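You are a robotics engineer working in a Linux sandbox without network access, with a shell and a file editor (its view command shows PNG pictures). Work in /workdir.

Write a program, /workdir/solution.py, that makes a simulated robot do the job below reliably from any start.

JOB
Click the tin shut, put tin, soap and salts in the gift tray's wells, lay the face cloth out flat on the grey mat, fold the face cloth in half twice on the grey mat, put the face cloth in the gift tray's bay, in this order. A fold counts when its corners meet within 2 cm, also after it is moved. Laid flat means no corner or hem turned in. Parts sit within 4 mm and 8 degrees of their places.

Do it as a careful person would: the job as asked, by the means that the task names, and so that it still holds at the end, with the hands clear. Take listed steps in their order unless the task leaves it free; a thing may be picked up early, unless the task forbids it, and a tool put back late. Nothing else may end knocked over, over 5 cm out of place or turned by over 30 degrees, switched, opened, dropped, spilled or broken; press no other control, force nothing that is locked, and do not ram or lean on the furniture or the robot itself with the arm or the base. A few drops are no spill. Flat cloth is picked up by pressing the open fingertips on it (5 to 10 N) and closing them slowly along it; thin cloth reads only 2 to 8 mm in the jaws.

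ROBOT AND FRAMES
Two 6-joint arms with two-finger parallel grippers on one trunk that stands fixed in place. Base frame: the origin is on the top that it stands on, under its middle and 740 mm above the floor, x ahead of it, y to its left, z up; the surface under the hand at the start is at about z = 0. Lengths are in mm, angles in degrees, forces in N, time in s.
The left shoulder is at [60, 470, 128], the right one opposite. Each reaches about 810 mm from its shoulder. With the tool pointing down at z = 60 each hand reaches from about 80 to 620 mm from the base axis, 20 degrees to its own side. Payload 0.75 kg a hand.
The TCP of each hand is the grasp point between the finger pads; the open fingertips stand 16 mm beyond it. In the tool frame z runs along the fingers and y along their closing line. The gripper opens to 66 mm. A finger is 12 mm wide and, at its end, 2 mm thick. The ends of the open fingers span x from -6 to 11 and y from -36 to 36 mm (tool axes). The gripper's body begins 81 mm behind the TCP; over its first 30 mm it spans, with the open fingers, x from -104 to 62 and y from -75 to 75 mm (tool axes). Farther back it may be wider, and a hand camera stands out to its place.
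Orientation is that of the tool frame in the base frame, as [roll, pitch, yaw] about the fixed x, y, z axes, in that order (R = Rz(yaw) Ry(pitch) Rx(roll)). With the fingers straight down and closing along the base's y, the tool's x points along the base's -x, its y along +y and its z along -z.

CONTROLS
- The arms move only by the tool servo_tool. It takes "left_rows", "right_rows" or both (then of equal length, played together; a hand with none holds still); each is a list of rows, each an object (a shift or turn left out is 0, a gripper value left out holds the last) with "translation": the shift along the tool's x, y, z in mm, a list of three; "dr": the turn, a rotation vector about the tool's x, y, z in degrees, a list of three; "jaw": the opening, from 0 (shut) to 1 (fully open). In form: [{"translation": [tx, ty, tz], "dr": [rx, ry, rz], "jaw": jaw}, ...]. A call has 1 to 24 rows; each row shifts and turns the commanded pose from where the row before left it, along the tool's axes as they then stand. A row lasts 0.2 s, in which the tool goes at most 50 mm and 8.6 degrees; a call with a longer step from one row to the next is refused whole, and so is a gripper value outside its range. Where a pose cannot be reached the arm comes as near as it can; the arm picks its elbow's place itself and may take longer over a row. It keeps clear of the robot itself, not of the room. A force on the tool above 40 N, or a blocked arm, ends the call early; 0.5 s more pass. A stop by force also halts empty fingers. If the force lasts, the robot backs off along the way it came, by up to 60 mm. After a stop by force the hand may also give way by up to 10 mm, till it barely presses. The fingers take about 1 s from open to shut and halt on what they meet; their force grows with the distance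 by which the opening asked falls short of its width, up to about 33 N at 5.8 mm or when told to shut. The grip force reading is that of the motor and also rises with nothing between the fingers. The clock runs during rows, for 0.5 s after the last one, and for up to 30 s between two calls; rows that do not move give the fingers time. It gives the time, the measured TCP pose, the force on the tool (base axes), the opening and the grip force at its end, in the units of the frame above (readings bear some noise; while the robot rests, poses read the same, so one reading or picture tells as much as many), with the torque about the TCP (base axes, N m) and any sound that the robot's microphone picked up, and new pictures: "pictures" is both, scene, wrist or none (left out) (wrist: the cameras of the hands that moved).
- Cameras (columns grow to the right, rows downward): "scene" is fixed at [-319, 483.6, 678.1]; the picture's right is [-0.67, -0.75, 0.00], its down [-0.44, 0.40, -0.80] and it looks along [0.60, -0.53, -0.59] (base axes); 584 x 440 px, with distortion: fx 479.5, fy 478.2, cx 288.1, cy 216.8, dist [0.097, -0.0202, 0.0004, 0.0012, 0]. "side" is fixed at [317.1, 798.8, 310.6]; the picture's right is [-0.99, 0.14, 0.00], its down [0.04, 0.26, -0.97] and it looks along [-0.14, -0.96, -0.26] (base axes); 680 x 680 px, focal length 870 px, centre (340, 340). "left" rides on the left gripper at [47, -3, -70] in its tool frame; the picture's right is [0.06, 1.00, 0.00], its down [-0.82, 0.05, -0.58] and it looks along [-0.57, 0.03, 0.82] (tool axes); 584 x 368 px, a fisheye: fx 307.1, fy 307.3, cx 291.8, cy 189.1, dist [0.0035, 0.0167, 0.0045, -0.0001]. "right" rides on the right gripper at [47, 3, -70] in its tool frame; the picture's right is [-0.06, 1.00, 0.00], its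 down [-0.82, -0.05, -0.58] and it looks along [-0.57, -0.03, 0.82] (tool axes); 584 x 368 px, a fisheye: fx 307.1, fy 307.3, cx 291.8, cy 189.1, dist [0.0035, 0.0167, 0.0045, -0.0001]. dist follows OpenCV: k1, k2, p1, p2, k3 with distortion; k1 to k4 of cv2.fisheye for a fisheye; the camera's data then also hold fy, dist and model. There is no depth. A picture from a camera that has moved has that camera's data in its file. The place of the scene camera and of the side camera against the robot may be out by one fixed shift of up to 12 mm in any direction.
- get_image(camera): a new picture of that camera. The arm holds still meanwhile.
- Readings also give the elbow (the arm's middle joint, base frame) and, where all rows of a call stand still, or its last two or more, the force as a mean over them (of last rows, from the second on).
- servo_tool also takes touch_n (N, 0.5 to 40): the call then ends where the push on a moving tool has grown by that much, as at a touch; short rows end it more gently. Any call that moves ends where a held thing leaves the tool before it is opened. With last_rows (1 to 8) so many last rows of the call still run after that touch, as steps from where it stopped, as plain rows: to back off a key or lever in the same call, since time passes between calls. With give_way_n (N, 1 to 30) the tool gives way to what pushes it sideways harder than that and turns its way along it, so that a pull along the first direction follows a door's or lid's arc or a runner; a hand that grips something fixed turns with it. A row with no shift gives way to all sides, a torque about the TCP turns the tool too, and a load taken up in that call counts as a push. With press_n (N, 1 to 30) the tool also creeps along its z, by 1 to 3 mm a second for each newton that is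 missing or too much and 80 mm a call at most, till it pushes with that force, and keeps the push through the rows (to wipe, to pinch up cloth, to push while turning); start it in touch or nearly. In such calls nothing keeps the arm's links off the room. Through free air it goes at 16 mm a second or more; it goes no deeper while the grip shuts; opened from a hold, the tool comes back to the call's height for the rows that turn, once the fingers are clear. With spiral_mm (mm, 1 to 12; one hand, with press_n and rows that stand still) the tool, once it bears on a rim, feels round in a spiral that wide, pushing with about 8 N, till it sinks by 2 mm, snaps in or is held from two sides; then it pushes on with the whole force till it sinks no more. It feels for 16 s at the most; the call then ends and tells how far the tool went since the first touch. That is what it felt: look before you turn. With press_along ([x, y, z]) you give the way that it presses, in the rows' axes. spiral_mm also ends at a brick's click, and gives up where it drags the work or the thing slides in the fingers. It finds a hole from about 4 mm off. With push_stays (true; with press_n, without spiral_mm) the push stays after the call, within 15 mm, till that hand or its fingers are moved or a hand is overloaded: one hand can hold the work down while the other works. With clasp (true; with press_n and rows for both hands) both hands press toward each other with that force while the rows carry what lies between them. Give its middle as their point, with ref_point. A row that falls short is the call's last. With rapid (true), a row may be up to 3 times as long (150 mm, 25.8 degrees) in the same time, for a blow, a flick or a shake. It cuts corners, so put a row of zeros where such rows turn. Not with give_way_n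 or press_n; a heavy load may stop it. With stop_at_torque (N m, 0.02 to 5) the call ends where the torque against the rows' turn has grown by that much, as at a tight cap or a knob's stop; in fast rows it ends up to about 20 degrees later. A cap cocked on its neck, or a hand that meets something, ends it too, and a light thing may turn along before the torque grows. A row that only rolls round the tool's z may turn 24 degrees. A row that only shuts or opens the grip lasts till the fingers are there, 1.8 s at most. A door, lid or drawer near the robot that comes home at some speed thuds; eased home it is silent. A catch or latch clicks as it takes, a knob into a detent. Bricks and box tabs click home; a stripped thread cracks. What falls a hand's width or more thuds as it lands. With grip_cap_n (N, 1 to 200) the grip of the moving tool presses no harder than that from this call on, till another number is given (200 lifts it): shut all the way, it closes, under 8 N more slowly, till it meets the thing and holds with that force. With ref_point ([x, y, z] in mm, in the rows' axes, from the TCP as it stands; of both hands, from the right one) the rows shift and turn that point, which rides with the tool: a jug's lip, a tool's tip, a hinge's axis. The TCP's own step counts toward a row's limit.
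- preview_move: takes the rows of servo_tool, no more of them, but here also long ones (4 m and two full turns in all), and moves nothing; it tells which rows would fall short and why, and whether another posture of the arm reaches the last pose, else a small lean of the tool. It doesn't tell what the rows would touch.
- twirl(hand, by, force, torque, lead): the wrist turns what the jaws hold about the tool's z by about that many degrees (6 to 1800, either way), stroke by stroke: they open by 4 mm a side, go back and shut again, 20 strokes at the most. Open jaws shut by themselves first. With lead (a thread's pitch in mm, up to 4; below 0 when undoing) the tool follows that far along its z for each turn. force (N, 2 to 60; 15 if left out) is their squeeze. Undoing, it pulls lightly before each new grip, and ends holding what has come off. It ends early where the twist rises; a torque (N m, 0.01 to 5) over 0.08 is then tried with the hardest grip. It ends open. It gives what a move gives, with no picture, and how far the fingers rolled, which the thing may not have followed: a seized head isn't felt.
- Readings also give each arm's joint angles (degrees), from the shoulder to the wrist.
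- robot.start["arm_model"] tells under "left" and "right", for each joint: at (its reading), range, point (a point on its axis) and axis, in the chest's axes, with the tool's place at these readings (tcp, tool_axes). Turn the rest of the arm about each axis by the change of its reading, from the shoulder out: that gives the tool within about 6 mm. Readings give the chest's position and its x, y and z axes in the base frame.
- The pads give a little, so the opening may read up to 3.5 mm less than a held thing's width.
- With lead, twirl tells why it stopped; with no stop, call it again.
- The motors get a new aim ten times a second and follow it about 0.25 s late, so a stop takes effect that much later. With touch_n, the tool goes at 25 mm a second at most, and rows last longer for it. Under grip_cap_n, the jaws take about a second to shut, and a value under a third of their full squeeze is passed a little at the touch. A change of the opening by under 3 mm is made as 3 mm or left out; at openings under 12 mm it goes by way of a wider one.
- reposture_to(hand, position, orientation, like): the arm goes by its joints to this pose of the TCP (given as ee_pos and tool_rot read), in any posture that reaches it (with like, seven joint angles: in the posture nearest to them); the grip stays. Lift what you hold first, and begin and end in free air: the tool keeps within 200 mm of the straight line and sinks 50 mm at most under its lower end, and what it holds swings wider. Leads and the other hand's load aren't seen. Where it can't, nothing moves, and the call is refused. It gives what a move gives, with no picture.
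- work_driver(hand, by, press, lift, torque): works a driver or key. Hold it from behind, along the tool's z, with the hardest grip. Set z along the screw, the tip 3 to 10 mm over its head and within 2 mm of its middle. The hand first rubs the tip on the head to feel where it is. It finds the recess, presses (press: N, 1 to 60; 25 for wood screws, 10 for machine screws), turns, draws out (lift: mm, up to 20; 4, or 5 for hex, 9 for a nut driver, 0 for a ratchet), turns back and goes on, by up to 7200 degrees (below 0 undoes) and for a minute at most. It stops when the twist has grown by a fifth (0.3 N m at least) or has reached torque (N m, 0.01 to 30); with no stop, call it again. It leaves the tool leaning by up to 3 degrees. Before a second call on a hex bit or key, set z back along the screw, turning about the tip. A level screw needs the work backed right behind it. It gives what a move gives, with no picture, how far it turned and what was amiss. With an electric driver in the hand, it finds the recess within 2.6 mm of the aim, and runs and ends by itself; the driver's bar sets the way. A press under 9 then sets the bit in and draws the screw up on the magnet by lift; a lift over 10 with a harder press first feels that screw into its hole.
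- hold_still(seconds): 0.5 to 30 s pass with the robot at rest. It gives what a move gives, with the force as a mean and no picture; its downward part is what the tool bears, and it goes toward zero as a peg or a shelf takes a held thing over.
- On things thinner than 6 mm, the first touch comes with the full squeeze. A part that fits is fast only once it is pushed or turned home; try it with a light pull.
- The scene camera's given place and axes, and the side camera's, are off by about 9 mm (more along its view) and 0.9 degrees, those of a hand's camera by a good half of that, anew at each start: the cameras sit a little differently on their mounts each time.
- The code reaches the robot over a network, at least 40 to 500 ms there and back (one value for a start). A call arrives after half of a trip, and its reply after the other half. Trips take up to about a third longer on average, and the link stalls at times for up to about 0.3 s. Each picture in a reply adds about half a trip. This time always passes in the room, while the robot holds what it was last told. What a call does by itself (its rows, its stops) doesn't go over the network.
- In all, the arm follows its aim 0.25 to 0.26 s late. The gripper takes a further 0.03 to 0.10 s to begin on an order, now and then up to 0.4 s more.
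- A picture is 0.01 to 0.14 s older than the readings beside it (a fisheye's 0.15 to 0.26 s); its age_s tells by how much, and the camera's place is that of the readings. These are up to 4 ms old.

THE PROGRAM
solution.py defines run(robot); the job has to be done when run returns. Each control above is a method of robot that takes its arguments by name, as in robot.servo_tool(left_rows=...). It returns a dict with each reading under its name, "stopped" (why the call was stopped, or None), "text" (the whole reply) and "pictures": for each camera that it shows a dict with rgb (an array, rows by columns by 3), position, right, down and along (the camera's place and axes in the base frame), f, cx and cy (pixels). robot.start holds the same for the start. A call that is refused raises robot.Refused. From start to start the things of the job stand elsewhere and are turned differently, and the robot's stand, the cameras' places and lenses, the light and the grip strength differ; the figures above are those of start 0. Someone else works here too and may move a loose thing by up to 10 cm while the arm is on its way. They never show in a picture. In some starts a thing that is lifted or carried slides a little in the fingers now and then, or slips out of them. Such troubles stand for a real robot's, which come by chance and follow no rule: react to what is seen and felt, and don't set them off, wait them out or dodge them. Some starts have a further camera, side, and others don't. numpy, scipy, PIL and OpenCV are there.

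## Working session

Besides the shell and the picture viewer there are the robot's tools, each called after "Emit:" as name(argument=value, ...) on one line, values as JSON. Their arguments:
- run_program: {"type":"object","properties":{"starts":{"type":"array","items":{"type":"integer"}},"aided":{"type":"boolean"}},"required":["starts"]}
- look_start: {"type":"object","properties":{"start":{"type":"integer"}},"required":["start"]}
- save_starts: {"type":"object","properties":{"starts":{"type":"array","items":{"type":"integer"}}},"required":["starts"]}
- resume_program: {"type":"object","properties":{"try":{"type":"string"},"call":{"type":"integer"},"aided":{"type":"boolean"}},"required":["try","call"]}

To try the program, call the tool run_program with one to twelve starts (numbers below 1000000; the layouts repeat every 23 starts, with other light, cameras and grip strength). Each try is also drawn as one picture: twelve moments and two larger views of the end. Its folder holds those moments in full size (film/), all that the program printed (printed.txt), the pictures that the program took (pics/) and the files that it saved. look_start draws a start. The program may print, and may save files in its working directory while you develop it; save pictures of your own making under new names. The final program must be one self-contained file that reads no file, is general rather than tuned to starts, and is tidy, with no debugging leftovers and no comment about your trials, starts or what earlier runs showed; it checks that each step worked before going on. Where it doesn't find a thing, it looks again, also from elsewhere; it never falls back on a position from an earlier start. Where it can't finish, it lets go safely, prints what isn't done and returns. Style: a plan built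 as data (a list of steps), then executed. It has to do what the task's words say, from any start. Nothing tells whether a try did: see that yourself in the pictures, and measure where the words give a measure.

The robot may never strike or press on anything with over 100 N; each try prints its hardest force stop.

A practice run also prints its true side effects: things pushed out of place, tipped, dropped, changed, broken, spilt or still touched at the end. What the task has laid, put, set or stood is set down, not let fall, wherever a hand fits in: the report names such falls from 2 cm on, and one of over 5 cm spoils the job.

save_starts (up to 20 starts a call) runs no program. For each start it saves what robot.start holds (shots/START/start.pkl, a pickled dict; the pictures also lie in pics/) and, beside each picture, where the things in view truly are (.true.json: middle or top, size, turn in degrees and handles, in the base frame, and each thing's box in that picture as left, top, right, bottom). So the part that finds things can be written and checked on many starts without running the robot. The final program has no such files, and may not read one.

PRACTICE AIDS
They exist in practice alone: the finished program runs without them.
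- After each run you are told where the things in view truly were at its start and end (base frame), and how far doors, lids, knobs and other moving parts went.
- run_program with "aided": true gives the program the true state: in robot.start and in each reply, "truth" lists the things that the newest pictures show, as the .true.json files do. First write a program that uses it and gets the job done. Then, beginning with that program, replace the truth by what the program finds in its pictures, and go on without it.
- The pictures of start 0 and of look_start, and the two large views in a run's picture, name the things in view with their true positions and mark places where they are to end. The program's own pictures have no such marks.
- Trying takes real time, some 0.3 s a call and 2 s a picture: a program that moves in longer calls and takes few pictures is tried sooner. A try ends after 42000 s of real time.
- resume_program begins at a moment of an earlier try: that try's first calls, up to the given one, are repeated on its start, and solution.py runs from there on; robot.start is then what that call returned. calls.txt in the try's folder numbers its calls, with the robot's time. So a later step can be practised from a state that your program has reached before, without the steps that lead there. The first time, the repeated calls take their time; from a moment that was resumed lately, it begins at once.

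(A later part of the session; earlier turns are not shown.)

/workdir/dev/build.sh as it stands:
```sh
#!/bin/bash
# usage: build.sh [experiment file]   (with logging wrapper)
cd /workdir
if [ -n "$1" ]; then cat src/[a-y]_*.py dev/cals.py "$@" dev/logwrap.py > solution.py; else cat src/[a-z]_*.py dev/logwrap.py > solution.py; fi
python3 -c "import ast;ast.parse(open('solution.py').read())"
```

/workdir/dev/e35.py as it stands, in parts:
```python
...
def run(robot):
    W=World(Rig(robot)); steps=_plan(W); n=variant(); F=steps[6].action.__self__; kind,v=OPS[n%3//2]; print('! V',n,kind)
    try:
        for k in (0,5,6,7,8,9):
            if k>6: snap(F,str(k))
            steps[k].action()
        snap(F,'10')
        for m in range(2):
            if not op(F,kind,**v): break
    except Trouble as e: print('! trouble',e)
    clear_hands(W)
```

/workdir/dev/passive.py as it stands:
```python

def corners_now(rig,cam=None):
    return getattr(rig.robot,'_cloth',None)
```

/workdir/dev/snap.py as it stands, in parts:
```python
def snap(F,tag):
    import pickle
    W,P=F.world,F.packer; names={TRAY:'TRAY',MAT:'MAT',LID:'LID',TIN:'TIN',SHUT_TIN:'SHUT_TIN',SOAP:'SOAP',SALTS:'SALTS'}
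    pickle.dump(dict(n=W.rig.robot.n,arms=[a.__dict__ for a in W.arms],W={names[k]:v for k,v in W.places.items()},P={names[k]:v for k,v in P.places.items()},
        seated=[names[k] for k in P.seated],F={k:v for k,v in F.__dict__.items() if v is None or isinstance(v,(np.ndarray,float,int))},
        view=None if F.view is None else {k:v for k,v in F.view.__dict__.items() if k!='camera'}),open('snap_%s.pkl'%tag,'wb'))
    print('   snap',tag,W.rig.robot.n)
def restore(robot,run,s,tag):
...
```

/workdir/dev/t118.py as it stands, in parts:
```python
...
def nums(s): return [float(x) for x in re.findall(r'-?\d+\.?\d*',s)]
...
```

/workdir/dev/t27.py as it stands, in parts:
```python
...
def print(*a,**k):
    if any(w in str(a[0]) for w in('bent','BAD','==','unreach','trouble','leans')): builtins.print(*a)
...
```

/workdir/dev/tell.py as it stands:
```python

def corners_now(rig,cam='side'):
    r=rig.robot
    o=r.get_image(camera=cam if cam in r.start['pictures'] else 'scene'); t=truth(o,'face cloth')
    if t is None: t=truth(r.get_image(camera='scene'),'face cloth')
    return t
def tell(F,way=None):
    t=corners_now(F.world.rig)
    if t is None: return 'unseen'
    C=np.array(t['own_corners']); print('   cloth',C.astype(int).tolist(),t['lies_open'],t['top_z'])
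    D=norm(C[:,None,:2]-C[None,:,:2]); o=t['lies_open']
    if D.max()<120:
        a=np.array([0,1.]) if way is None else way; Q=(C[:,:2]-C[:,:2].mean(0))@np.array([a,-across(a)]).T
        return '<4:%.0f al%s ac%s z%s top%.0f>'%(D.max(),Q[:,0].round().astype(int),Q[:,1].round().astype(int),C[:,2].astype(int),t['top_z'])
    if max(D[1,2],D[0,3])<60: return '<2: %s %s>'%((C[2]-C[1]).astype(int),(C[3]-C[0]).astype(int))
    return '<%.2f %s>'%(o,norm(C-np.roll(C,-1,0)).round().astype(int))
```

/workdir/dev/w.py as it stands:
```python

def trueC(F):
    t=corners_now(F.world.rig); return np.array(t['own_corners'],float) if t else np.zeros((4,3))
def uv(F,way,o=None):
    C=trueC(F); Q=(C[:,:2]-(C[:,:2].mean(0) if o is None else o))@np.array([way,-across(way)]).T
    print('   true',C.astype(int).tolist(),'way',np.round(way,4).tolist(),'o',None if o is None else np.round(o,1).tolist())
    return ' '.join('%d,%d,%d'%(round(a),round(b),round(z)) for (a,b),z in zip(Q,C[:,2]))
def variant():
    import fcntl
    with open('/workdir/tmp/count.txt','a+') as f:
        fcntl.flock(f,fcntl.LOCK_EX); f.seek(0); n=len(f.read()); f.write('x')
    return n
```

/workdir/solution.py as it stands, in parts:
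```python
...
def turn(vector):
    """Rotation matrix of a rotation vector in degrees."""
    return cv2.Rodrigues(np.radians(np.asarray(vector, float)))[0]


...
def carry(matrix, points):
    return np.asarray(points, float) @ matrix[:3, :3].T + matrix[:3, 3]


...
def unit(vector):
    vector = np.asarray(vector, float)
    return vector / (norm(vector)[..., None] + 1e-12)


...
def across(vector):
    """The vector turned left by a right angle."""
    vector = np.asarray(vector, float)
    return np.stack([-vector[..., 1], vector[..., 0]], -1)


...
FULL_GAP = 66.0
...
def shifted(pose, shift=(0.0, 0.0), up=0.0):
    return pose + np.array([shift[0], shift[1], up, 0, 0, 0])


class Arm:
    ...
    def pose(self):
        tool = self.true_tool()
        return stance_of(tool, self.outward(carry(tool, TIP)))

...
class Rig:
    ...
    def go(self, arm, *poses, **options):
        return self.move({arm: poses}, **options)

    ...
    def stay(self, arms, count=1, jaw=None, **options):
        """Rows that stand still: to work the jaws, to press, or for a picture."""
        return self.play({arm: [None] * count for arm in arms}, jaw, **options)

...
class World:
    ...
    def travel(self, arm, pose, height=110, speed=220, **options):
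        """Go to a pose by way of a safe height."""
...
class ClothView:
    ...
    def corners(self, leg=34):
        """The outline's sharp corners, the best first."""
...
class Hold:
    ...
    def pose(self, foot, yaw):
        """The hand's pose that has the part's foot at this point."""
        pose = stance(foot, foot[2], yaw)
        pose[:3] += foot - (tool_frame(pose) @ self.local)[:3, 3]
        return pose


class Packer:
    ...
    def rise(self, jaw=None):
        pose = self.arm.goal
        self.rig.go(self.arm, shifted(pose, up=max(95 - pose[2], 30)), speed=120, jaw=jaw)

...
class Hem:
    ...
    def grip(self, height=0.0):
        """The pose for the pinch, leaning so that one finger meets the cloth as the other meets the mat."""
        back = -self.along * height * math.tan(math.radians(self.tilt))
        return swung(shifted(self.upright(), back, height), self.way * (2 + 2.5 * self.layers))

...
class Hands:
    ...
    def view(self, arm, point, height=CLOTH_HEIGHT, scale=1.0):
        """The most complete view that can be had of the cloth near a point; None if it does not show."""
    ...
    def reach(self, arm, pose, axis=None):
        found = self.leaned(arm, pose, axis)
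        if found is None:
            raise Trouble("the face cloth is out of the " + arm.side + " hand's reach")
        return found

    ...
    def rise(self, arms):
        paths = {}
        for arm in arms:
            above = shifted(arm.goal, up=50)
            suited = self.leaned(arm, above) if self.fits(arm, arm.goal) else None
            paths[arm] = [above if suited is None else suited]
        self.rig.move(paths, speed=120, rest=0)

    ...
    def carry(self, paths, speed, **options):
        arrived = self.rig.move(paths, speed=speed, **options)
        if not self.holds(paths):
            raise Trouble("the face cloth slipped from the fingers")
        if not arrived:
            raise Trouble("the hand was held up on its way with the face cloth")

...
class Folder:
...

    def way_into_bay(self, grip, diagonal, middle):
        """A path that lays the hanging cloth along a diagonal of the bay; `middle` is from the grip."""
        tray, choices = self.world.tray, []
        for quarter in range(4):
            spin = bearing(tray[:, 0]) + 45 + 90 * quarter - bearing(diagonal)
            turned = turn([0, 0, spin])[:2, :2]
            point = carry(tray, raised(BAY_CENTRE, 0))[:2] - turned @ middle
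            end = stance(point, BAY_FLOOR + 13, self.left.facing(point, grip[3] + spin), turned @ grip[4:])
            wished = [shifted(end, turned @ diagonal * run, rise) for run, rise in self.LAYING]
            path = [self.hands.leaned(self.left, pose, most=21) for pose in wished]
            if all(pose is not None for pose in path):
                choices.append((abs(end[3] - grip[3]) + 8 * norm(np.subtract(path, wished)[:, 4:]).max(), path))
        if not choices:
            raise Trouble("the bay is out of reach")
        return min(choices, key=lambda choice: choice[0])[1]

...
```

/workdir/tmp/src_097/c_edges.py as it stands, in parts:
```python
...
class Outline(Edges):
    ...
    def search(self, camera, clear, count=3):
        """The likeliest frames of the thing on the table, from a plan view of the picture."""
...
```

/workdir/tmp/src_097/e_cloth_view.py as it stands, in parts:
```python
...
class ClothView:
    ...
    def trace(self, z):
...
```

```bash
cd /workdir; sed -n '/^class World/,$p' src/d_world.py | head -150; tail -32 runs/094_start604/trace.txt | cut -c1-200; tail -20 runs/094_start604/calls.txt
```

```text
class World:
    """Where tray and mat are, and the arms' calibration against them."""

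    def __init__(self, rig):
        self.rig = rig
        self.arms = (rig.left, rig.right)
        self.places = {}
        self.sightings = []

    @property
    def tray(self):
        return self.places[TRAY]

    @property
    def mat(self):
        return self.places[MAT]

    def can_stand(self, arm, pose, room=15):
        return room_for_hand(pose, [other.base for other in self.arms]) > room and arm.reaches(pose)

    def headroom(self, pose):
        """How far the hand's body stays above the tray and the filled wells."""
        points = carry(inverse(self.tray) @ tool_frame(pose), HAND_POINTS[2:])
        tops = np.where(outside_box(points, (0, 0), TRAY_SIZE) < 12, TRAY_TOP, 0.0)
        tops[outside_box(points, (0, TIN_WELL[1]), (186, 60)) < 18] = 68
        return (points[:, 2] - tops).min()

    def rest_pose(self, arm):
        """Out of the other arm's way, high over the table."""
        point = arm.base + [210, -0.1 * arm.base[1]]
        return stance(point, 220, arm.outward(point))

    def park(self, arm, **options):
        rest = self.rest_pose(arm)
        if norm(arm.goal[:3] - rest[:3]) > 5 and not self.travel(arm, rest, **options):
            free = stance(arm.goal[:2] + [60, 0], arm.goal[2] + 80, arm.goal[3])
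            if not (self.rig.go(arm, free, speed=80) and self.travel(arm, rest, **options)):
                raise Trouble("the " + arm.side + " arm is held up")

    def within_reach(self, arm, pose):
        """The pose, drawn at its height toward the arm's rest as far as it must be."""
        way = (self.rest_pose(arm) - pose) * [1, 1, 0, 1, 1, 1]
        return next((pose + way * share for share in np.arange(0, 1, 0.04) if arm.reaches(pose + way * share)), pose)

    def travel(self, arm, pose, height=110, speed=220, **options):
        """Go to a pose by way of a safe height."""
        path = []
        if norm(pose[:2] - arm.goal[:2]) > 30:
            first, last = (shifted(end, up=max(height - end[2], 0)) for end in (arm.goal, pose))
            count = math.ceil(max(norm((last - first)[:3]) / 88, norm((last - first)[3:]) / 21))
            shares = np.linspace(0, 1, count + 1)[int(arm.goal[2] >= height):count + int(pose[2] < height)]
            path = [self.within_reach(arm, first + (last - first) * share) for share in shares]
        return self.rig.go(arm, *path, pose, speed=speed, **options)

    def vantage(self, arm, target, distance, twist, tilt, aim):
        """A pose near the wished one whose camera sees `target` at the angle `aim` from the fingers' line."""
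        wishes = sorted(((abs(more) / 30 + abs(lean) / 8 + (1 - near) * 14, more, lean, near)
                         for more in range(-150, 151, 30) for lean in (-16, -8, 0, 8, 16, 32, 48)
                         for near in (1.0, 0.9, 0.8)))
        for _, more, lean, near in wishes:
            yaw = arm.outward(target) + twist + more
            pose = stance((0, 0), 0, yaw, heading(yaw) * (tilt + lean))
            tool = tool_frame(pose)
            sight = tool[:3, :3] @ turn([0, -aim, 0])[:, 2]
            pose[:3] += raised(target, 0) - sight * distance * near - carry(tool, arm.mount[:3, 3])
            if pose[2] > 100 and abs(tilt + lean) < 40 and self.can_stand(arm, pose, 40):
                return pose
        return None

    def camera(self, arm):
        """The arm's newest picture, placed by the calibration."""
        if arm.side not in self.rig.reply["pictures"]:
            self.rig.stay([arm], 2, pictures="wrist")
        camera = Camera(self.rig.reply["pictures"][arm.side])
        camera.place = arm.true_tool() @ arm.mount
        return camera

    def look(self, arm, target, distance, twist, tilt, aim=30):
        """A picture of the target by that arm's camera, or None if it cannot get there."""
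        pose = self.vantage(arm, target, distance, twist, tilt, aim)
        if pose is None:
            return None
        other = self.arms[arm is self.arms[0]]
        if norm(other.goal[:2] - pose[:2]) < 330:
            self.park(other)
        self.travel(arm, pose, rest=2, jaw=FULL_GAP, pictures="wrist")
        return self.camera(arm)

    def clear_for(self, thing, camera):
        """The pixels in which nothing known hides the thing's edges."""
        clear = clear_mask(camera.rgb) & ~ndimage.binary_dilation(cloth_mask(camera.rgb), iterations=4)
        if thing is MAT and TRAY in self.places:
            clear &= ~box_mask(camera, self.tray, TRAY_SIZE, TRAY_TOP, 15)
        return clear

    def level(self, place):
        return flat_frame(place[0, 3], place[1, 3], bearing(place[:, 0]))

    def discover(self, arm, thing, spots, part):
        """Search the table for a thing, from one spot after another."""
        for spot, twist in spots:
            for enough in (part, 0.7 * part):
                camera = self.look(arm, spot, 430, twist, -28)
                if camera is None:
                    break
                fit = thing.find(camera, self.clear_for(thing, camera))
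                if thing.trusts(fit, enough):
                    self.places[thing] = self.level(camera.place @ fit.local)
                    self.note(arm, thing, fit)
                    return True
                if not thing.trusts(fit, 0.2):
                    break
                spot = (camera.place @ fit.local)[:2, 3]
        return False

    def note(self, arm, thing, fit):
        self.sightings.append(Sighting(arm, thing, fit, (0.1, 0.05) if thing is None else (0.7, 0.15)))
        self.adjust()

    def sight(self, arm, thing, camera):
        """Add the picture's view of a thing that is already known to the calibration."""
        clear = self.clear_for(thing, camera)
        fit = max((thing.fit(camera, self.places[thing], reach, clear) for reach in (8, 24)),
                  key=lambda fit: fit.agreed)
        if thing.trusts(fit, 0.25) and norm((camera.place @ fit.local - self.places[thing])[:3, 3]) < 45:
            self.note(arm, thing, fit)
            return True
        return False

    def follow_tray(self, camera, hidden=False, search=False):
        """Update the tray's place from a picture; False if the picture does not bear it out."""
        clear = clear_mask(camera.rgb) & ~ndimage.binary_dilation(cloth_mask(camera.rgb) | hidden, iterations=4)
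        fits = [TRAY.fit(camera, self.tray, reach, clear, True) for reach in (8, 24)]
        if search and max(fit.share for fit in fits) < 0.5:
            fits += [TRAY.fit(camera, place, 12, clear, True) for place in TRAY.search(camera, clear)]
        for fit in sorted(fits, key=lambda fit: -fit.agreed * fit.share):
            place = self.level(camera.place @ fit.local)
            moved = norm((place - self.tray)[:2, 3])
            share, agreed = (0.2, 14) if moved < 2 else (0.28, 20) if moved < 8 else (0.5, 70)
            print("   tray", fit.agreed, "%.2f" % fit.share, (inverse(self.tray) @ place)[:2, 3])  # DEBUG
            if fit.share > share and fit.agreed > agreed:
                self.places[TRAY] = place
                return True
        return False

    def sight_fingers(self, arm, camera):
        """Tie the camera to the fingertips that it sees."""
        fit = finger_edges(arm.gap).fit(camera, camera.place @ inverse(arm.mount), 8, np.ones(camera.rgb.shape[:2]))
        if fit.share > 0.8:
            self.note(arm, None, fit)
   tray 203 0.93 [-0.1  0.2]
#183 t539.3 w701 R [ 261.7 -356.   232.7] F[2. 1. 1.] g0.0/18  
#184 t541.7 w702 R [ 275.8 -411.3  233.3] F[-4. -0. -4.] g0.0/18  
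#185 t546.7 w706 L [ 163.2 -117.1   70.7] F[-1. 15. -0.] g65.9/0 ['left'] 
   true [[157, -90, 25], [156, -76, 15], [161, -81, 9], [150, -85, 5]] way [0.0532, 0.9986] o [147.1, -76.9]
!  stack [ 168. -110.    0.  -93.   13.   -5.] [-3.3 -0.1] -13,11,25 1,9,15 -3,14,9 -8,3,5
#186 t548.6 w708 L [ 161.6 -112.7   32.7] F[ 0. -8.  1.] g65.9/0  
#187 t549.8 w710 L [ 162.  -114.7   29.3] F[ 1. -7.  1.] g65.9/0  
#188 t553.8 w726 L [ 168.9 -121.3   24.4] F[-2. 10.  1.] g20.4/3  stopped in row 9 (left hand): the held thing left the tool; the commanded pose is now the measured one
#189 t556.7 w739 L [ 173.2 -128.    22.5] F[-1.  6. 14.] g11.5/21  
   cloth [[178, -98, 47], [163, -97, 19], [168, -101, 10], [173, -107, 5]] 0.23 47.0
!  took 11.5 [ 13. -14.   7.] <4:15 al[ 3  4  0 -6] ac[ 8 -8 -2  2] z[47 19 10  5] top47>
#190 t560.9 w757 L [136.6 -81.9 205.6] F[  1. -17.   3.] g10.0/18  
   cloth [[141, -52, 230], [127, -50, 201], [132, -55, 193], [137, -60, 189]] 0.14 231.0
!  hang 10.0 <4:14 al[ 2  4 -1 -6] ac[ 7 -7 -2  3] z[230 201 193 189] top231> [289. 182. 223. -81.  14.  -2.] [183. 263.  19. -81.  14.  -2.]
#191 t565.5 w774 L [289.9 182.4 241.1] F[ 4. -5.  2.] g9.6/18  
#192 t570.2 w795 L [187.3 253.4  39.6] F[ 2. -6.  0.] g9.6/16  
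   cloth [[183, 282, 62], [169, 280, 33], [173, 277, 25], [182, 275, 21]] 0.21 62.0
!  laid 9.6 <4:14 al[ 4  2 -2 -4] ac[ 6 -8 -4  5] z[62 33 25 21] top62>
#193 t572.8 w804 L [186.1 255.8  38.1] F[ 1. -6. -2.] g65.9/0  
#194 t574.4 w809 L [184.6 256.2  83.2] F[-0. -1. -5.] g65.9/0  
   cloth [[167, 289, 28], [166, 298, 12], [174, 293, 10], [180, 285, 8]] 0.25 45.0
!  free <4:19 al[-1  8  1 -8] ac[-5 -5  3  7] z[28 12 10  8] top45>
#195 t580.2 w813 L [225.5 231.4 207. ] F[-4.  4. -4.] g65.9/0  
#196 t582.3 w815 L [231.8 223.7 220.9] F[-3.  2. -4.] g65.9/0 ['left'] 
#197 t585.5 w817 L [232.1 223.4 221.4] F[-2.  2. -2.] g0.0/19 ['left'] 
   view [229.8 223.9] area 0.23 open 1.00
   cloth [[167, 289, 28], [166, 298, 12], [174, 293, 10], [180, 285, 8]] 0.25 45.0
!  bay <4:19 al[-1  8  1 -8] ac[-5 -5  3  7] z[28 12 10  8] top45> [-4.  4.]
!  square [131. 130. 144. 139.] 4.6
#198 t587.2 w818 R [ 272.3 -412.   235.5] F[5. 0. 4.] g0.0/18  
#199 t592.1 w821 L [276.4 428.8 232.2] F[-3.  1. -3.] g0.0/19  
180 526.5 s servo_tool
181 529.8 s servo_tool
182 533.1 s servo_tool
183 539.3 s servo_tool
184 541.7 s servo_tool
185 546.7 s servo_tool
186 548.6 s servo_tool
187 549.8 s servo_tool
188 553.8 s servo_tool
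189 556.7 s servo_tool
190 560.9 s servo_tool
191 565.5 s servo_tool
192 570.2 s servo_tool
193 572.8 s servo_tool
194 574.4 s servo_tool
195 580.2 s servo_tool
196 582.3 s servo_tool
197 585.5 s servo_tool
198 587.2 s servo_tool
199 592.1 s servo_tool
```

```bash
cd /workdir; cat dev/logwrap.py; cat > dev/t123.py <<'E'
exec(open('/workdir/dev/t118.py').read().split("if __name__=='__main__':\n  for r in sorted")[0])
out={}; X=[];Y=[]
for r in R:
    d='/workdir/runs/%03d_start%d/trace.txt'%(r['run'],r['s']); L=open(d).read().split('\n')
    i=max(k for k,l in enumerate(L) if l.startswith('!  stack')); j=min(k for k,l in enumerate(L) if k>i and l.startswith('!  took'))
    calls=[l for l in L[i:j] if l.startswith('#')]; n=int(calls[-1].split()[0][1:]); cut=sum('left the tool' in l for l in calls)
    Q,B=r['Q'],r['B']; dd=(B-B[1:3].mean(0))-(Q-Q[1:3].mean(0))
    way=nums(re.search(r'way \[(.*?)\]',L[i-1])[1]); tag='10' if r['run']>=94 else '9'
    out[r['run'],r['s']]=dict(call=n,tag=tag,grip=r['grip'].tolist(),seen=r['seen'],p0=r['p0'].tolist(),p1=r['p1'].tolist(),way=way,Q=Q.tolist(),d=dd[:,:2].round(1).tolist())
    X.append([cut,r['sh'][0],r['sh'][1],r['sh'][2],r['gap'],r['lgap'],Q[3,1],Q[0,1],Q[3,0],r['TK'][3,2],r['p1'][3]-r['grip'][3],r['grip'][5]]); Y.append([dd[3,1],dd[0,1],dd[3,0],dd[0,0]])
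X,Y=np.array(X),np.array(Y); print(X.mean(0)); print('cut shx shy shz gap lgap Q3c Q0c Q3a z3 spin tilt'); print((np.corrcoef(np.c_[X,Y].T)[-4:]*100).round())
open('/workdir/tmp/bases.py','w').write('BASES=%r\n'%{k:v for k,v in out.items() if k[0]>=83})
for k,v in out.items():
    if k[0]>=84: print(k,v['call'],v['d'])
E
python3 dev/t123.py
```

```text
import pickle as _pickle, time as _time
np.set_printoptions(suppress=True, linewidth=200, precision=1)
class _Log:
    def __init__(s, robot):
        s._cloth = None; s._r = robot; s.start = robot.start; s.Refused = robot.Refused; s.n = 0
        s.f = open('log.pkl', 'wb'); s.t0 = _time.time(); s.note(dict(name='start', kw={}, out=robot.start))
    def note(s, rec):
        _pickle.dump(rec, s.f); s.f.flush()
    def __getattr__(s, name):
        def call(**kw):
            out = getattr(s._r, name)(**kw); s.n += 1; s._last = out; s._cloth = truth(out, 'face cloth') or s._cloth
            s.note(dict(name=name, kw=kw, out=out, wall=_time.time() - s.t0))
            if name != 'preview_move' and 'time_s' in out:
                line = '#%d t%.1f w%.0f' % (s.n, out['time_s'], _time.time() - s.t0)
                for h in ('left', 'right'):
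                    if h + '_rows' in kw:
                        line += ' %s %s F%s g%.1f/%.0f' % (h[0].upper(), np.array(out[h + '_ee_pos']), np.array(out[h + '_ft_force']).round(0), out[h + '_finger_gap'], out[h + '_grasp_force'])
                extra = [l for l in out['text'].split('\n') if l and not l.startswith(('time_s', 'left_', 'right_', 'chest', 'left joints', 'right joints'))]
                print(line, list(out.get('pictures') or {}) or '', ' | '.join(extra)[:260], flush=True)
            else:
                print('#%d' % s.n, name, kw.get('camera', ''), flush=True)
            return out
        return call
def truth(reply, name):
    return next((t for t in reply.get('truth', []) if t['name'] == name), None)
_run = run
def run(robot):
    import sys, traceback
    real = sys.stdout; sys.stdout = open('trace.txt', 'w', buffering=1); log = _Log(robot)
    try:
        return _run(log)
    except BaseException:
        traceback.print_exc(file=sys.stdout); raise
    finally:
        sys.stdout.close(); sys.stdout = real
        print('wall %.0f s' % (_time.time() - log.t0), '|', ' / '.join(l.strip() for l in open('trace.txt') if l.startswith('!'))[:int(globals().get("ECHO",1500))])
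[ 0.1  8.7 -6.2  9.3 12.3 10.2  0.3 10.3 -7.  13.4  3.2 -3.8]
cut shx shy shz gap lgap Q3c Q0c Q3a z3 spin tilt
[[ 29.  41.  -9. -14. -11.  -3. -30. -10.   1. -22.   1. -16. 100.  -6.  22.  13.]
 [ 10.  18.  12.  20.  -1. -13.  -8.   1.  -0.   4.  13.  -1.  -6. 100. -17.  18.]
 [ -7.  19.  12.   4.   5.  16.  14.  -0. -24.   8. -18.   2.  22. -17. 100. -27.]
 [ 20.   3.  -5.   8.   8. -13. -13.   5.  20.   1.  14.   9.  13.  18. -27. 100.]]
(84, 525) 169 [[4.5, 5.0], [0.5, 0.0], [-0.5, 0.0], [-8.5, 12.0]]
(84, 527) 168 [[5.0, 0.5], [1.0, -0.5], [-1.0, 0.5], [-6.0, 19.5]]
(84, 548) 171 [[7.0, -5.0], [1.0, 0.0], [-1.0, 0.0], [-10.0, 18.0]]
(84, 550) 171 [[0.5, -1.0], [-0.5, -1.0], [0.5, 1.0], [-1.5, 16.0]]
(84, 571) 164 [[3.5, -11.5], [-0.5, -0.5], [0.5, 0.5], [-1.5, 17.5]]
(84, 573) 160 [[5.5, -3.0], [0.5, -3.0], [-0.5, 3.0], [-6.5, 8.0]]
(84, 594) 170 [[5.5, 2.5], [0.5, -1.5], [-0.5, 1.5], [-9.5, 4.5]]
(84, 617) 157 [[2.5, 0.5], [1.5, -2.5], [-1.5, 2.5], [-6.5, 3.5]]
(94, 502) 171 [[3.5, 5.5], [0.5, 0.5], [-0.5, -0.5], [-7.5, 10.5]]
(94, 527) 181 [[-0.5, -4.0], [-0.5, -2.0], [0.5, 2.0], [-1.5, 9.0]]
(94, 550) 185 [[0.0, -5.5], [1.0, -2.5], [-1.0, 2.5], [-5.0, 3.5]]
(94, 601) 154 [[2.5, 0.5], [0.5, 0.5], [-0.5, -0.5], [-3.5, 7.5]]
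(94, 602) 165 [[3.5, -2.0], [-0.5, -2.0], [0.5, 2.0], [-3.5, 2.0]]
(94, 603) 178 [[4.5, 5.5], [0.5, -0.5], [-0.5, 0.5], [-6.5, -0.5]]
(94, 604) 189 [[6.5, -3.5], [1.5, -1.5], [-1.5, 1.5], [-5.5, 16.5]]
(94, 605) 166 [[3.5, 3.0], [2.5, 2.0], [-2.5, -2.0], [-10.5, 8.0]]
(94, 606) 192 [[-1.0, -5.0], [-1.0, -2.0], [1.0, 2.0], [0.0, 6.0]]
(94, 607) 173 [[1.0, -6.0], [1.0, -1.0], [-1.0, 1.0], [-7.0, -1.0]]
(94, 703) 169 [[5.0, 8.5], [0.0, -0.5], [0.0, 0.5], [-3.0, 12.5]]
(94, 706) 204 [[2.5, 0.5], [3.5, 0.5], [-3.5, -0.5], [-10.5, 12.5]]
```

```bash
cd /workdir; cat > dev/e38.py <<'E'

def report(F,tag,way,b):
    C=trueC(F); B=np.c_[C[:,:2]@np.array([way,-across(way)]).T]; Q=np.array(b['Q'])[:,:2]
    d=(B-B[1:3].mean(0))-(Q-Q[1:3].mean(0)); print('! %s d0%s d12%s d3%s'%(tag,d[0].round(),(d[1]-d[2]).round(),d[3].round()),tell(F,way))
def run(robot):
    key,mode=TODO[variant()]; b=BASES[key]; print('! V',key,mode,'orig',b['d'][0],b['d'][3])
    F=restore(robot,*key,b['tag']); W,H,arm=F.world,F.hands,F.left; rig=W.rig
    for a in W.arms: a.goal,a.aimed,a.drift=a.pose(),a.joints,np.zeros(6)
    sq=F.view.sheet; diagonal=unit(sq.middle-sq.corners[2]); grip=shifted(np.array(b['grip'],float),np.array(b['seen'])); way=np.array(b['way'])
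    p0,p1=np.array(b['p0'],float),np.array(b['p1'],float); T=turn([0,0,p1[3]-grip[3]])[:2,:2]; d=unit((p0-p1)[:2]); inward=T@unit(sq.corners[1]-sq.corners[2])
    try: MODES[mode](F,dict(locals()))
    except Trouble as e: print('! trouble',e)
def let(F,L,way):
    F.world.rig.stay([F.left],5,jaw=FULL_GAP); F.hands.rise([F.left]); F.world.rig.robot.get_image(camera='scene'); report(F,'free',way,L['b'])
def lift(F,L):
    F.hands.carry({F.left:[F.hands.reach(F.left,shifted(L['grip'],L['diagonal']*r,z)) for r,z in F.LIFTING]},90)
    F.world.travel(F.left,L['p0'],height=212,speed=120)
def lay(F,L,off=0,tail=(),way='d'):
    e,d=L['p1'],L[way]; H=F.hands
    H.carry({F.left:[H.reach(F.left,shifted(e,L['d']*r+d*off,z)) for r,z in F.LAYING[1:]]+[H.reach(F.left,shifted(e,d*r,z)) for r,z in tail]},90,pictures='both')
    print('! laid',F.left.gap); let(F,L,L['T']@L['way'])
MODES={
 'rel':lambda F,L:(F.world.rig.go(F.left,shifted(F.left.goal,up=3)),let(F,L,L['way'])),
 'std':lambda F,L:(lift(F,L),lay(F,L)),
 'dragpush':lambda F,L:(lift(F,L),lay(F,L,15,[(15,-3),(-15,-3),(0,-3)])),
 'push':lambda F,L:(lift(F,L),lay(F,L,-20,[(-20,-3),(0,-3)])),
 'drag':lambda F,L:(lift(F,L),lay(F,L,25,[(25,-3),(0,-3)])),
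 'wiggle':lambda F,L:(lift(F,L),lay(F,L,0,[(-15,-3),(15,-3),(-10,-3),(10,-3),(-5,-3),(5,-3),(0,-3)])),
}
ECHO=700
E
cat > dev/x38.sh <<'E'
cd /workdir; : > tmp/count.txt; dev/build.sh dev/tell.py dev/passive.py dev/w.py dev/snap.py tmp/bases.py dev/e38.py tmp/var.py
E
cat > tmp/var.py <<'E'
TODO=[((94,604),'rel'),((94,604),'std'),((84,548),'rel'),((84,548),'std'),((94,603),'rel'),((94,603),'std')]
E
bash dev/x38.sh
```

```text
(no output)
```

Emit:
resume_program(try="094_start604", call=189, aided=true)

```text
start 604: the program ran to its end; ended at 563 s after 4 calls; force stops 0; side effects: none; picture: runs/106_start604/film.png
truly, at the start (base frame, mm): scrub tin middle [285.0, 184.0, 23.0], turned -172.0 degrees; soap bar middle [176.0, 264.0, 20.0], turned 180.0 degrees; bath salt tube middle [186.0, 169.0, 37.0], turned -172.0 degrees; tin lid middle [270.0, 280.0, 12.0], turned -172.0 degrees; face cloth middle [277.0, -406.0, 22.0], its own corners [[249.0, -476.0, 6.0], [329.0, -418.0, 3.0], [301.0, -267.0, 3.0], [179.0, -457.0, 4.0]], 33% lying open; grey mat top [185.0, -110.0, 0.0], turned 90.0 degrees; gift tray's bay top [229.0, 230.0, 6.0], turned -172.0 degrees; gift tray middle [234.0, 189.0, 12.0], turned -172.0 degrees
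truly, at the end (base frame, mm): scrub tin middle [315.0, 93.0, 29.0], turned -175.0 degrees; soap bar middle [242.0, 83.0, 28.0], turned -172.0 degrees; bath salt tube middle [172.0, 75.0, 37.0], turned -173.0 degrees; tin lid middle [315.0, 93.0, 44.0], turned -172.0 degrees; face cloth middle [225.0, -158.0, 13.0], its own corners [[173.0, -94.0, 34.0], [170.0, -82.0, 20.0], [173.0, -87.0, 13.0], [172.0, -93.0, 7.0]], 26% lying open; grey mat top [185.0, -110.0, 0.0], turned 90.0 degrees; gift tray's bay top [229.0, 230.0, 6.0], turned -172.0 degrees; gift tray middle [234.0, 189.0, 12.0], turned -172.0 degrees; cotton bud pot middle [675.0, -380.0, 48.0], turned -75.0 degrees; jar candle middle [665.0, -500.0, 45.0], turned -100.0 degrees
wall 23 s | ! V (94, 604) rel orig [6.5, -3.5] [-5.5, 16.5] / ! free d0[3. 3.] d12[1. 2.] d3[-1.  9.] <4:12 al[-5  7  2 -4] ac[ 1 -2  1  0] z[34 20 13  7] top41>
```

Emit:
resume_program(try="094_start604", call=189, aided=true)

```text
start 604: the program ran to its end; ended at 576 s after 6 calls; force stops 0; side effects: none; picture: runs/107_start604/film.png
truly, at the start (base frame, mm): scrub tin middle [285.0, 184.0, 23.0], turned -172.0 degrees; soap bar middle [176.0, 264.0, 20.0], turned 180.0 degrees; bath salt tube middle [186.0, 169.0, 37.0], turned -172.0 degrees; tin lid middle [270.0, 280.0, 12.0], turned -172.0 degrees; face cloth middle [277.0, -406.0, 22.0], its own corners [[249.0, -476.0, 6.0], [329.0, -418.0, 3.0], [301.0, -267.0, 3.0], [179.0, -457.0, 4.0]], 33% lying open; grey mat top [185.0, -110.0, 0.0], turned 90.0 degrees; gift tray's bay top [229.0, 230.0, 6.0], turned -172.0 degrees; gift tray middle [234.0, 189.0, 12.0], turned -172.0 degrees
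truly, at the end (base frame, mm): scrub tin middle [315.0, 93.0, 29.0], turned -175.0 degrees; soap bar middle [242.0, 83.0, 28.0], turned -172.0 degrees; bath salt tube middle [172.0, 75.0, 37.0], turned -173.0 degrees; tin lid middle [315.0, 93.0, 44.0], turned -172.0 degrees; face cloth middle [231.0, 228.0, 21.0], its own corners [[166.0, 290.0, 27.0], [166.0, 299.0, 11.0], [175.0, 295.0, 10.0], [181.0, 287.0, 8.0]], 26% lying open; grey mat top [185.0, -110.0, 0.0], turned 90.0 degrees; gift tray's bay top [229.0, 230.0, 6.0], turned -172.0 degrees; gift tray middle [234.0, 189.0, 12.0], turned -172.0 degrees; cotton bud pot middle [675.0, -380.0, 48.0], turned -75.0 degrees; jar candle middle [665.0, -500.0, 45.0], turned -100.0 degrees
wall 78 s | ! V (94, 604) std orig [6.5, -3.5] [-5.5, 16.5] / ! laid 9.6 / ! free d0[ 6. -5.] d12[ 1. -3.] d3[-5. 17.] <4:19 al[-2  7  2 -7] ac[-6 -5  3  8] z[27 11 10  8] top43>
```

```bash
cd /workdir; cat > tmp/var.py <<'E'
TODO=[((94,604),m) for m in ('push','wiggle','drag')]+[((94,603),m) for m in ('rel','push','wiggle','drag')]
E
bash dev/x38.sh
```

```text
(no output)
```

Emit:
resume_program(try="094_start604", call=189, aided=true)

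```text
start 604: the program ran to its end; ended at 576 s after 6 calls; force stops 0; side effects: none; picture: runs/108_start604/film.png
truly, at the start (base frame, mm): scrub tin middle [285.0, 184.0, 23.0], turned -172.0 degrees; soap bar middle [176.0, 264.0, 20.0], turned 180.0 degrees; bath salt tube middle [186.0, 169.0, 37.0], turned -172.0 degrees; tin lid middle [270.0, 280.0, 12.0], turned -172.0 degrees; face cloth middle [277.0, -406.0, 22.0], its own corners [[249.0, -476.0, 6.0], [329.0, -418.0, 3.0], [301.0, -267.0, 3.0], [179.0, -457.0, 4.0]], 33% lying open; grey mat top [185.0, -110.0, 0.0], turned 90.0 degrees; gift tray's bay top [229.0, 230.0, 6.0], turned -172.0 degrees; gift tray middle [234.0, 189.0, 12.0], turned -172.0 degrees
truly, at the end (base frame, mm): scrub tin middle [315.0, 93.0, 29.0], turned -175.0 degrees; soap bar middle [242.0, 83.0, 28.0], turned -172.0 degrees; bath salt tube middle [172.0, 75.0, 37.0], turned -173.0 degrees; tin lid middle [315.0, 93.0, 44.0], turned -172.0 degrees; face cloth middle [216.0, 238.0, 21.0], its own corners [[161.0, 300.0, 39.0], [155.0, 309.0, 25.0], [156.0, 305.0, 16.0], [162.0, 301.0, 9.0]], 25% lying open; grey mat top [185.0, -110.0, 0.0], turned 90.0 degrees; gift tray's bay top [229.0, 230.0, 6.0], turned -172.0 degrees; gift tray middle [234.0, 189.0, 12.0], turned -172.0 degrees; cotton bud pot middle [675.0, -380.0, 48.0], turned -75.0 degrees; jar candle middle [665.0, -500.0, 45.0], turned -100.0 degrees
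wall 91 s | ! V (94, 604) push orig [6.5, -3.5] [-5.5, 16.5] / ! laid 9.6 / ! free d0[4. 5.] d12[0. 5.] d3[ 0. 14.] <4:11 al[-4  6  2 -3] ac[ 2 -3 -2  3] z[39 25 16  9] top41>
```

Emit:
resume_program(try="094_start604", call=189, aided=true)

```text
start 604: the program ran to its end; ended at 579 s after 7 calls; force stops 0; side effects: none; picture: runs/109_start604/film.png
truly, at the start (base frame, mm): scrub tin middle [285.0, 184.0, 23.0], turned -172.0 degrees; soap bar middle [176.0, 264.0, 20.0], turned 180.0 degrees; bath salt tube middle [186.0, 169.0, 37.0], turned -172.0 degrees; tin lid middle [270.0, 280.0, 12.0], turned -172.0 degrees; face cloth middle [277.0, -406.0, 22.0], its own corners [[249.0, -476.0, 6.0], [329.0, -418.0, 3.0], [301.0, -267.0, 3.0], [179.0, -457.0, 4.0]], 33% lying open; grey mat top [185.0, -110.0, 0.0], turned 90.0 degrees; gift tray's bay top [229.0, 230.0, 6.0], turned -172.0 degrees; gift tray middle [234.0, 189.0, 12.0], turned -172.0 degrees
truly, at the end (base frame, mm): scrub tin middle [315.0, 93.0, 29.0], turned -175.0 degrees; soap bar middle [242.0, 83.0, 28.0], turned -172.0 degrees; bath salt tube middle [172.0, 75.0, 37.0], turned -173.0 degrees; tin lid middle [315.0, 93.0, 44.0], turned -172.0 degrees; face cloth middle [229.0, 233.0, 21.0], its own corners [[166.0, 292.0, 30.0], [164.0, 301.0, 14.0], [173.0, 300.0, 9.0], [184.0, 296.0, 9.0]], 24% lying open; grey mat top [185.0, -110.0, 0.0], turned 90.0 degrees; gift tray's bay top [229.0, 230.0, 6.0], turned -172.0 degrees; gift tray middle [234.0, 189.0, 12.0], turned -172.0 degrees; cotton bud pot middle [675.0, -380.0, 48.0], turned -75.0 degrees; jar candle middle [665.0, -500.0, 45.0], turned -100.0 degrees
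wall 106 s | ! V (94, 604) wiggle orig [6.5, -3.5] [-5.5, 16.5] / ! laid 8.9 / ! free d0[ 4. -3.] d12[-2. -4.] d3[ 0. 23.] <4:21 al[-4  5  3 -3] ac[-6 -7  2 12] z[30 14  9  9] top45>
```

Emit:
resume_program(try="094_start604", call=189, aided=true)

```text
start 604: the program ran to its end; ended at 576 s after 6 calls; force stops 0; side effects: none; picture: runs/110_start604/film.png
truly, at the start (base frame, mm): scrub tin middle [285.0, 184.0, 23.0], turned -172.0 degrees; soap bar middle [176.0, 264.0, 20.0], turned 180.0 degrees; bath salt tube middle [186.0, 169.0, 37.0], turned -172.0 degrees; tin lid middle [270.0, 280.0, 12.0], turned -172.0 degrees; face cloth middle [277.0, -406.0, 22.0], its own corners [[249.0, -476.0, 6.0], [329.0, -418.0, 3.0], [301.0, -267.0, 3.0], [179.0, -457.0, 4.0]], 33% lying open; grey mat top [185.0, -110.0, 0.0], turned 90.0 degrees; gift tray's bay top [229.0, 230.0, 6.0], turned -172.0 degrees; gift tray middle [234.0, 189.0, 12.0], turned -172.0 degrees
truly, at the end (base frame, mm): scrub tin middle [315.0, 93.0, 29.0], turned -175.0 degrees; soap bar middle [242.0, 83.0, 28.0], turned -172.0 degrees; bath salt tube middle [172.0, 75.0, 37.0], turned -173.0 degrees; tin lid middle [315.0, 93.0, 44.0], turned -172.0 degrees; face cloth middle [234.0, 228.0, 21.0], its own corners [[163.0, 284.0, 32.0], [162.0, 294.0, 15.0], [166.0, 288.0, 9.0], [175.0, 284.0, 9.0]], 25% lying open; grey mat top [185.0, -110.0, 0.0], turned 90.0 degrees; gift tray's bay top [229.0, 230.0, 6.0], turned -172.0 degrees; gift tray middle [234.0, 189.0, 12.0], turned -172.0 degrees; cotton bud pot middle [675.0, -380.0, 48.0], turned -75.0 degrees; jar candle middle [665.0, -500.0, 45.0], turned -100.0 degrees
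wall 89 s | ! V (94, 604) drag orig [6.5, -3.5] [-5.5, 16.5] / ! laid 9.6 / ! free d0[ 5. -2.] d12[3. 2.] d3[-2. 18.] <4:16 al[-3  7  1 -5] ac[-4 -3  0  8] z[32 15  9  9] top42>
```

Emit:
resume_program(try="094_start603", call=178, aided=true)

```text
start 603: the program ran to its end; ended at 459 s after 4 calls; force stops 0; side effects: none; picture: runs/111_start603/film.png
truly, at the start (base frame, mm): scrub tin middle [288.0, 172.0, 23.0], turned 105.0 degrees; soap bar middle [354.0, 290.0, 20.0], turned 97.0 degrees; bath salt tube middle [261.0, 268.0, 37.0], turned 105.0 degrees; tin lid middle [381.0, 198.0, 12.0], turned 105.0 degrees; face cloth middle [271.0, -333.0, 21.0], its own corners [[260.0, -407.0, 5.0], [327.0, -338.0, 3.0], [285.0, -192.0, 3.0], [179.0, -399.0, 5.0]], 35% lying open; grey mat top [185.0, -60.0, 0.0], turned 90.0 degrees; gift tray's bay top [327.0, 233.0, 6.0], turned 105.0 degrees; gift tray middle [287.0, 223.0, 12.0], turned 105.0 degrees; cotton bud pot middle [675.0, -330.0, 48.0], turned -75.0 degrees
truly, at the end (base frame, mm): scrub tin middle [202.0, 132.0, 29.0], turned 100.0 degrees; soap bar middle [184.0, 203.0, 28.0], turned 105.0 degrees; bath salt tube middle [165.0, 271.0, 37.0], turned 100.0 degrees; tin lid middle [202.0, 132.0, 44.0], turned 104.0 degrees; face cloth middle [216.0, -147.0, 12.0], its own corners [[153.0, -87.0, 24.0], [152.0, -77.0, 13.0], [163.0, -73.0, 9.0], [149.0, -85.0, 7.0]], 26% lying open; grey mat top [185.0, -60.0, 0.0], turned 90.0 degrees; gift tray's bay top [327.0, 234.0, 6.0], turned 105.0 degrees; gift tray middle [287.0, 223.0, 12.0], turned 105.0 degrees; jar candle middle [665.0, -450.0, 45.0], turned -100.0 degrees; cotton bud pot middle [675.0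, -330.0, 48.0], turned -75.0 degrees
wall 33 s | ! V (94, 603) rel orig [4.5, 5.5] [-6.5, -0.5] / ! free d0[-0. -2.] d12[ 1. -4.] d3[-2.  2.] <4:18 al[-6  4  7 -4] ac[-1 -2  9 -5] z[24 13  9  7] top40>
```

Emit:
resume_program(try="094_start603", call=178, aided=true)

```text
start 603: the program ran to its end; ended at 472 s after 6 calls; force stops 0; side effects: none; picture: runs/112_start603/film.png
truly, at the start (base frame, mm): scrub tin middle [288.0, 172.0, 23.0], turned 105.0 degrees; soap bar middle [354.0, 290.0, 20.0], turned 97.0 degrees; bath salt tube middle [261.0, 268.0, 37.0], turned 105.0 degrees; tin lid middle [381.0, 198.0, 12.0], turned 105.0 degrees; face cloth middle [271.0, -333.0, 21.0], its own corners [[260.0, -407.0, 5.0], [327.0, -338.0, 3.0], [285.0, -192.0, 3.0], [179.0, -399.0, 5.0]], 35% lying open; grey mat top [185.0, -60.0, 0.0], turned 90.0 degrees; gift tray's bay top [327.0, 233.0, 6.0], turned 105.0 degrees; gift tray middle [287.0, 223.0, 12.0], turned 105.0 degrees; cotton bud pot middle [675.0, -330.0, 48.0], turned -75.0 degrees
truly, at the end (base frame, mm): scrub tin middle [202.0, 132.0, 29.0], turned 100.0 degrees; soap bar middle [184.0, 203.0, 28.0], turned 105.0 degrees; bath salt tube middle [165.0, 271.0, 37.0], turned 100.0 degrees; tin lid middle [202.0, 132.0, 44.0], turned 104.0 degrees; face cloth middle [322.0, 235.0, 22.0], its own corners [[262.0, 295.0, 27.0], [258.0, 297.0, 18.0], [266.0, 302.0, 11.0], [250.0, 282.0, 15.0]], 26% lying open; grey mat top [185.0, -60.0, 0.0], turned 90.0 degrees; gift tray's bay top [327.0, 234.0, 6.0], turned 104.0 degrees; gift tray middle [287.0, 223.0, 12.0], turned 104.0 degrees; jar candle middle [665.0, -450.0, 45.0], turned -100.0 degrees; cotton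 bud pot middle [675.0, -330.0, 48.0], turned -75.0 degrees
wall 138 s | ! V (94, 603) push orig [4.5, 5.5] [-6.5, -0.5] / ! laid 10.8 / ! free d0[7. 1.] d12[ 2. -2.] d3[-6. -6.] <4:26 al[ 0  3  6 -9] ac[  3   0   9 -12] z[27 18 11 15] top44>
```

Emit:
resume_program(try="094_start603", call=178, aided=true)

```text
start 603: the program ran to its end; ended at 473 s after 7 calls; force stops 0; side effects: none; picture: runs/113_start603/film.png
truly, at the start (base frame, mm): scrub tin middle [288.0, 172.0, 23.0], turned 105.0 degrees; soap bar middle [354.0, 290.0, 20.0], turned 97.0 degrees; bath salt tube middle [261.0, 268.0, 37.0], turned 105.0 degrees; tin lid middle [381.0, 198.0, 12.0], turned 105.0 degrees; face cloth middle [271.0, -333.0, 21.0], its own corners [[260.0, -407.0, 5.0], [327.0, -338.0, 3.0], [285.0, -192.0, 3.0], [179.0, -399.0, 5.0]], 35% lying open; grey mat top [185.0, -60.0, 0.0], turned 90.0 degrees; gift tray's bay top [327.0, 233.0, 6.0], turned 105.0 degrees; gift tray middle [287.0, 223.0, 12.0], turned 105.0 degrees; cotton bud pot middle [675.0, -330.0, 48.0], turned -75.0 degrees
truly, at the end (base frame, mm): scrub tin middle [202.0, 132.0, 29.0], turned 100.0 degrees; soap bar middle [184.0, 203.0, 28.0], turned 105.0 degrees; bath salt tube middle [165.0, 271.0, 37.0], turned 100.0 degrees; tin lid middle [202.0, 132.0, 44.0], turned 104.0 degrees; face cloth middle [324.0, 234.0, 20.0], its own corners [[256.0, 285.0, 30.0], [251.0, 288.0, 20.0], [258.0, 297.0, 14.0], [245.0, 274.0, 14.0]], 26% lying open; grey mat top [185.0, -60.0, 0.0], turned 90.0 degrees; gift tray's bay top [327.0, 234.0, 6.0], turned 105.0 degrees; gift tray middle [287.0, 224.0, 12.0], turned 105.0 degrees; jar candle middle [665.0, -450.0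, 45.0], turned -100.0 degrees; cotton bud pot middle [675.0, -330.0, 48.0], turned -75.0 degrees
wall 166 s | ! V (94, 603) wiggle orig [4.5, 5.5] [-6.5, -0.5] / ! laid 11.1 / ! free d0[4. 2.] d12[-2. -2.] d3[-8. -4.] <4:26 al[-2  2  9 -9] ac[  3  -1   8 -11] z[30 20 14 14] top50>
```

Emit:
resume_program(try="094_start603", call=178, aided=true)

```text
start 603: the program ran to its end; ended at 471 s after 6 calls; force stops 0; side effects: none; picture: runs/114_start603/film.png
truly, at the start (base frame, mm): scrub tin middle [288.0, 172.0, 23.0], turned 105.0 degrees; soap bar middle [354.0, 290.0, 20.0], turned 97.0 degrees; bath salt tube middle [261.0, 268.0, 37.0], turned 105.0 degrees; tin lid middle [381.0, 198.0, 12.0], turned 105.0 degrees; face cloth middle [271.0, -333.0, 21.0], its own corners [[260.0, -407.0, 5.0], [327.0, -338.0, 3.0], [285.0, -192.0, 3.0], [179.0, -399.0, 5.0]], 35% lying open; grey mat top [185.0, -60.0, 0.0], turned 90.0 degrees; gift tray's bay top [327.0, 233.0, 6.0], turned 105.0 degrees; gift tray middle [287.0, 223.0, 12.0], turned 105.0 degrees; cotton bud pot middle [675.0, -330.0, 48.0], turned -75.0 degrees
truly, at the end (base frame, mm): scrub tin middle [202.0, 132.0, 29.0], turned 100.0 degrees; soap bar middle [184.0, 203.0, 28.0], turned 105.0 degrees; bath salt tube middle [165.0, 271.0, 37.0], turned 100.0 degrees; tin lid middle [202.0, 132.0, 44.0], turned 104.0 degrees; face cloth middle [331.0, 226.0, 19.0], its own corners [[258.0, 276.0, 31.0], [250.0, 279.0, 20.0], [256.0, 283.0, 14.0], [248.0, 263.0, 15.0]], 26% lying open; grey mat top [185.0, -60.0, 0.0], turned 90.0 degrees; gift tray's bay top [327.0, 234.0, 6.0], turned 105.0 degrees; gift tray middle [287.0, 223.0, 12.0], turned 105.0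 degrees; jar candle middle [665.0, -450.0, 45.0], turned -100.0 degrees; cotton bud pot middle [675.0, -330.0, 48.0], turned -75.0 degrees
wall 129 s | ! V (94, 603) drag orig [4.5, 5.5] [-6.5, -0.5] / ! laid 11.1 / ! free d0[5. 6.] d12[3. 0.] d3[-8.  1.] <4:22 al[ -1   4   7 -10] ac[ 5 -2  5 -8] z[31 20 14 15] top40>
```

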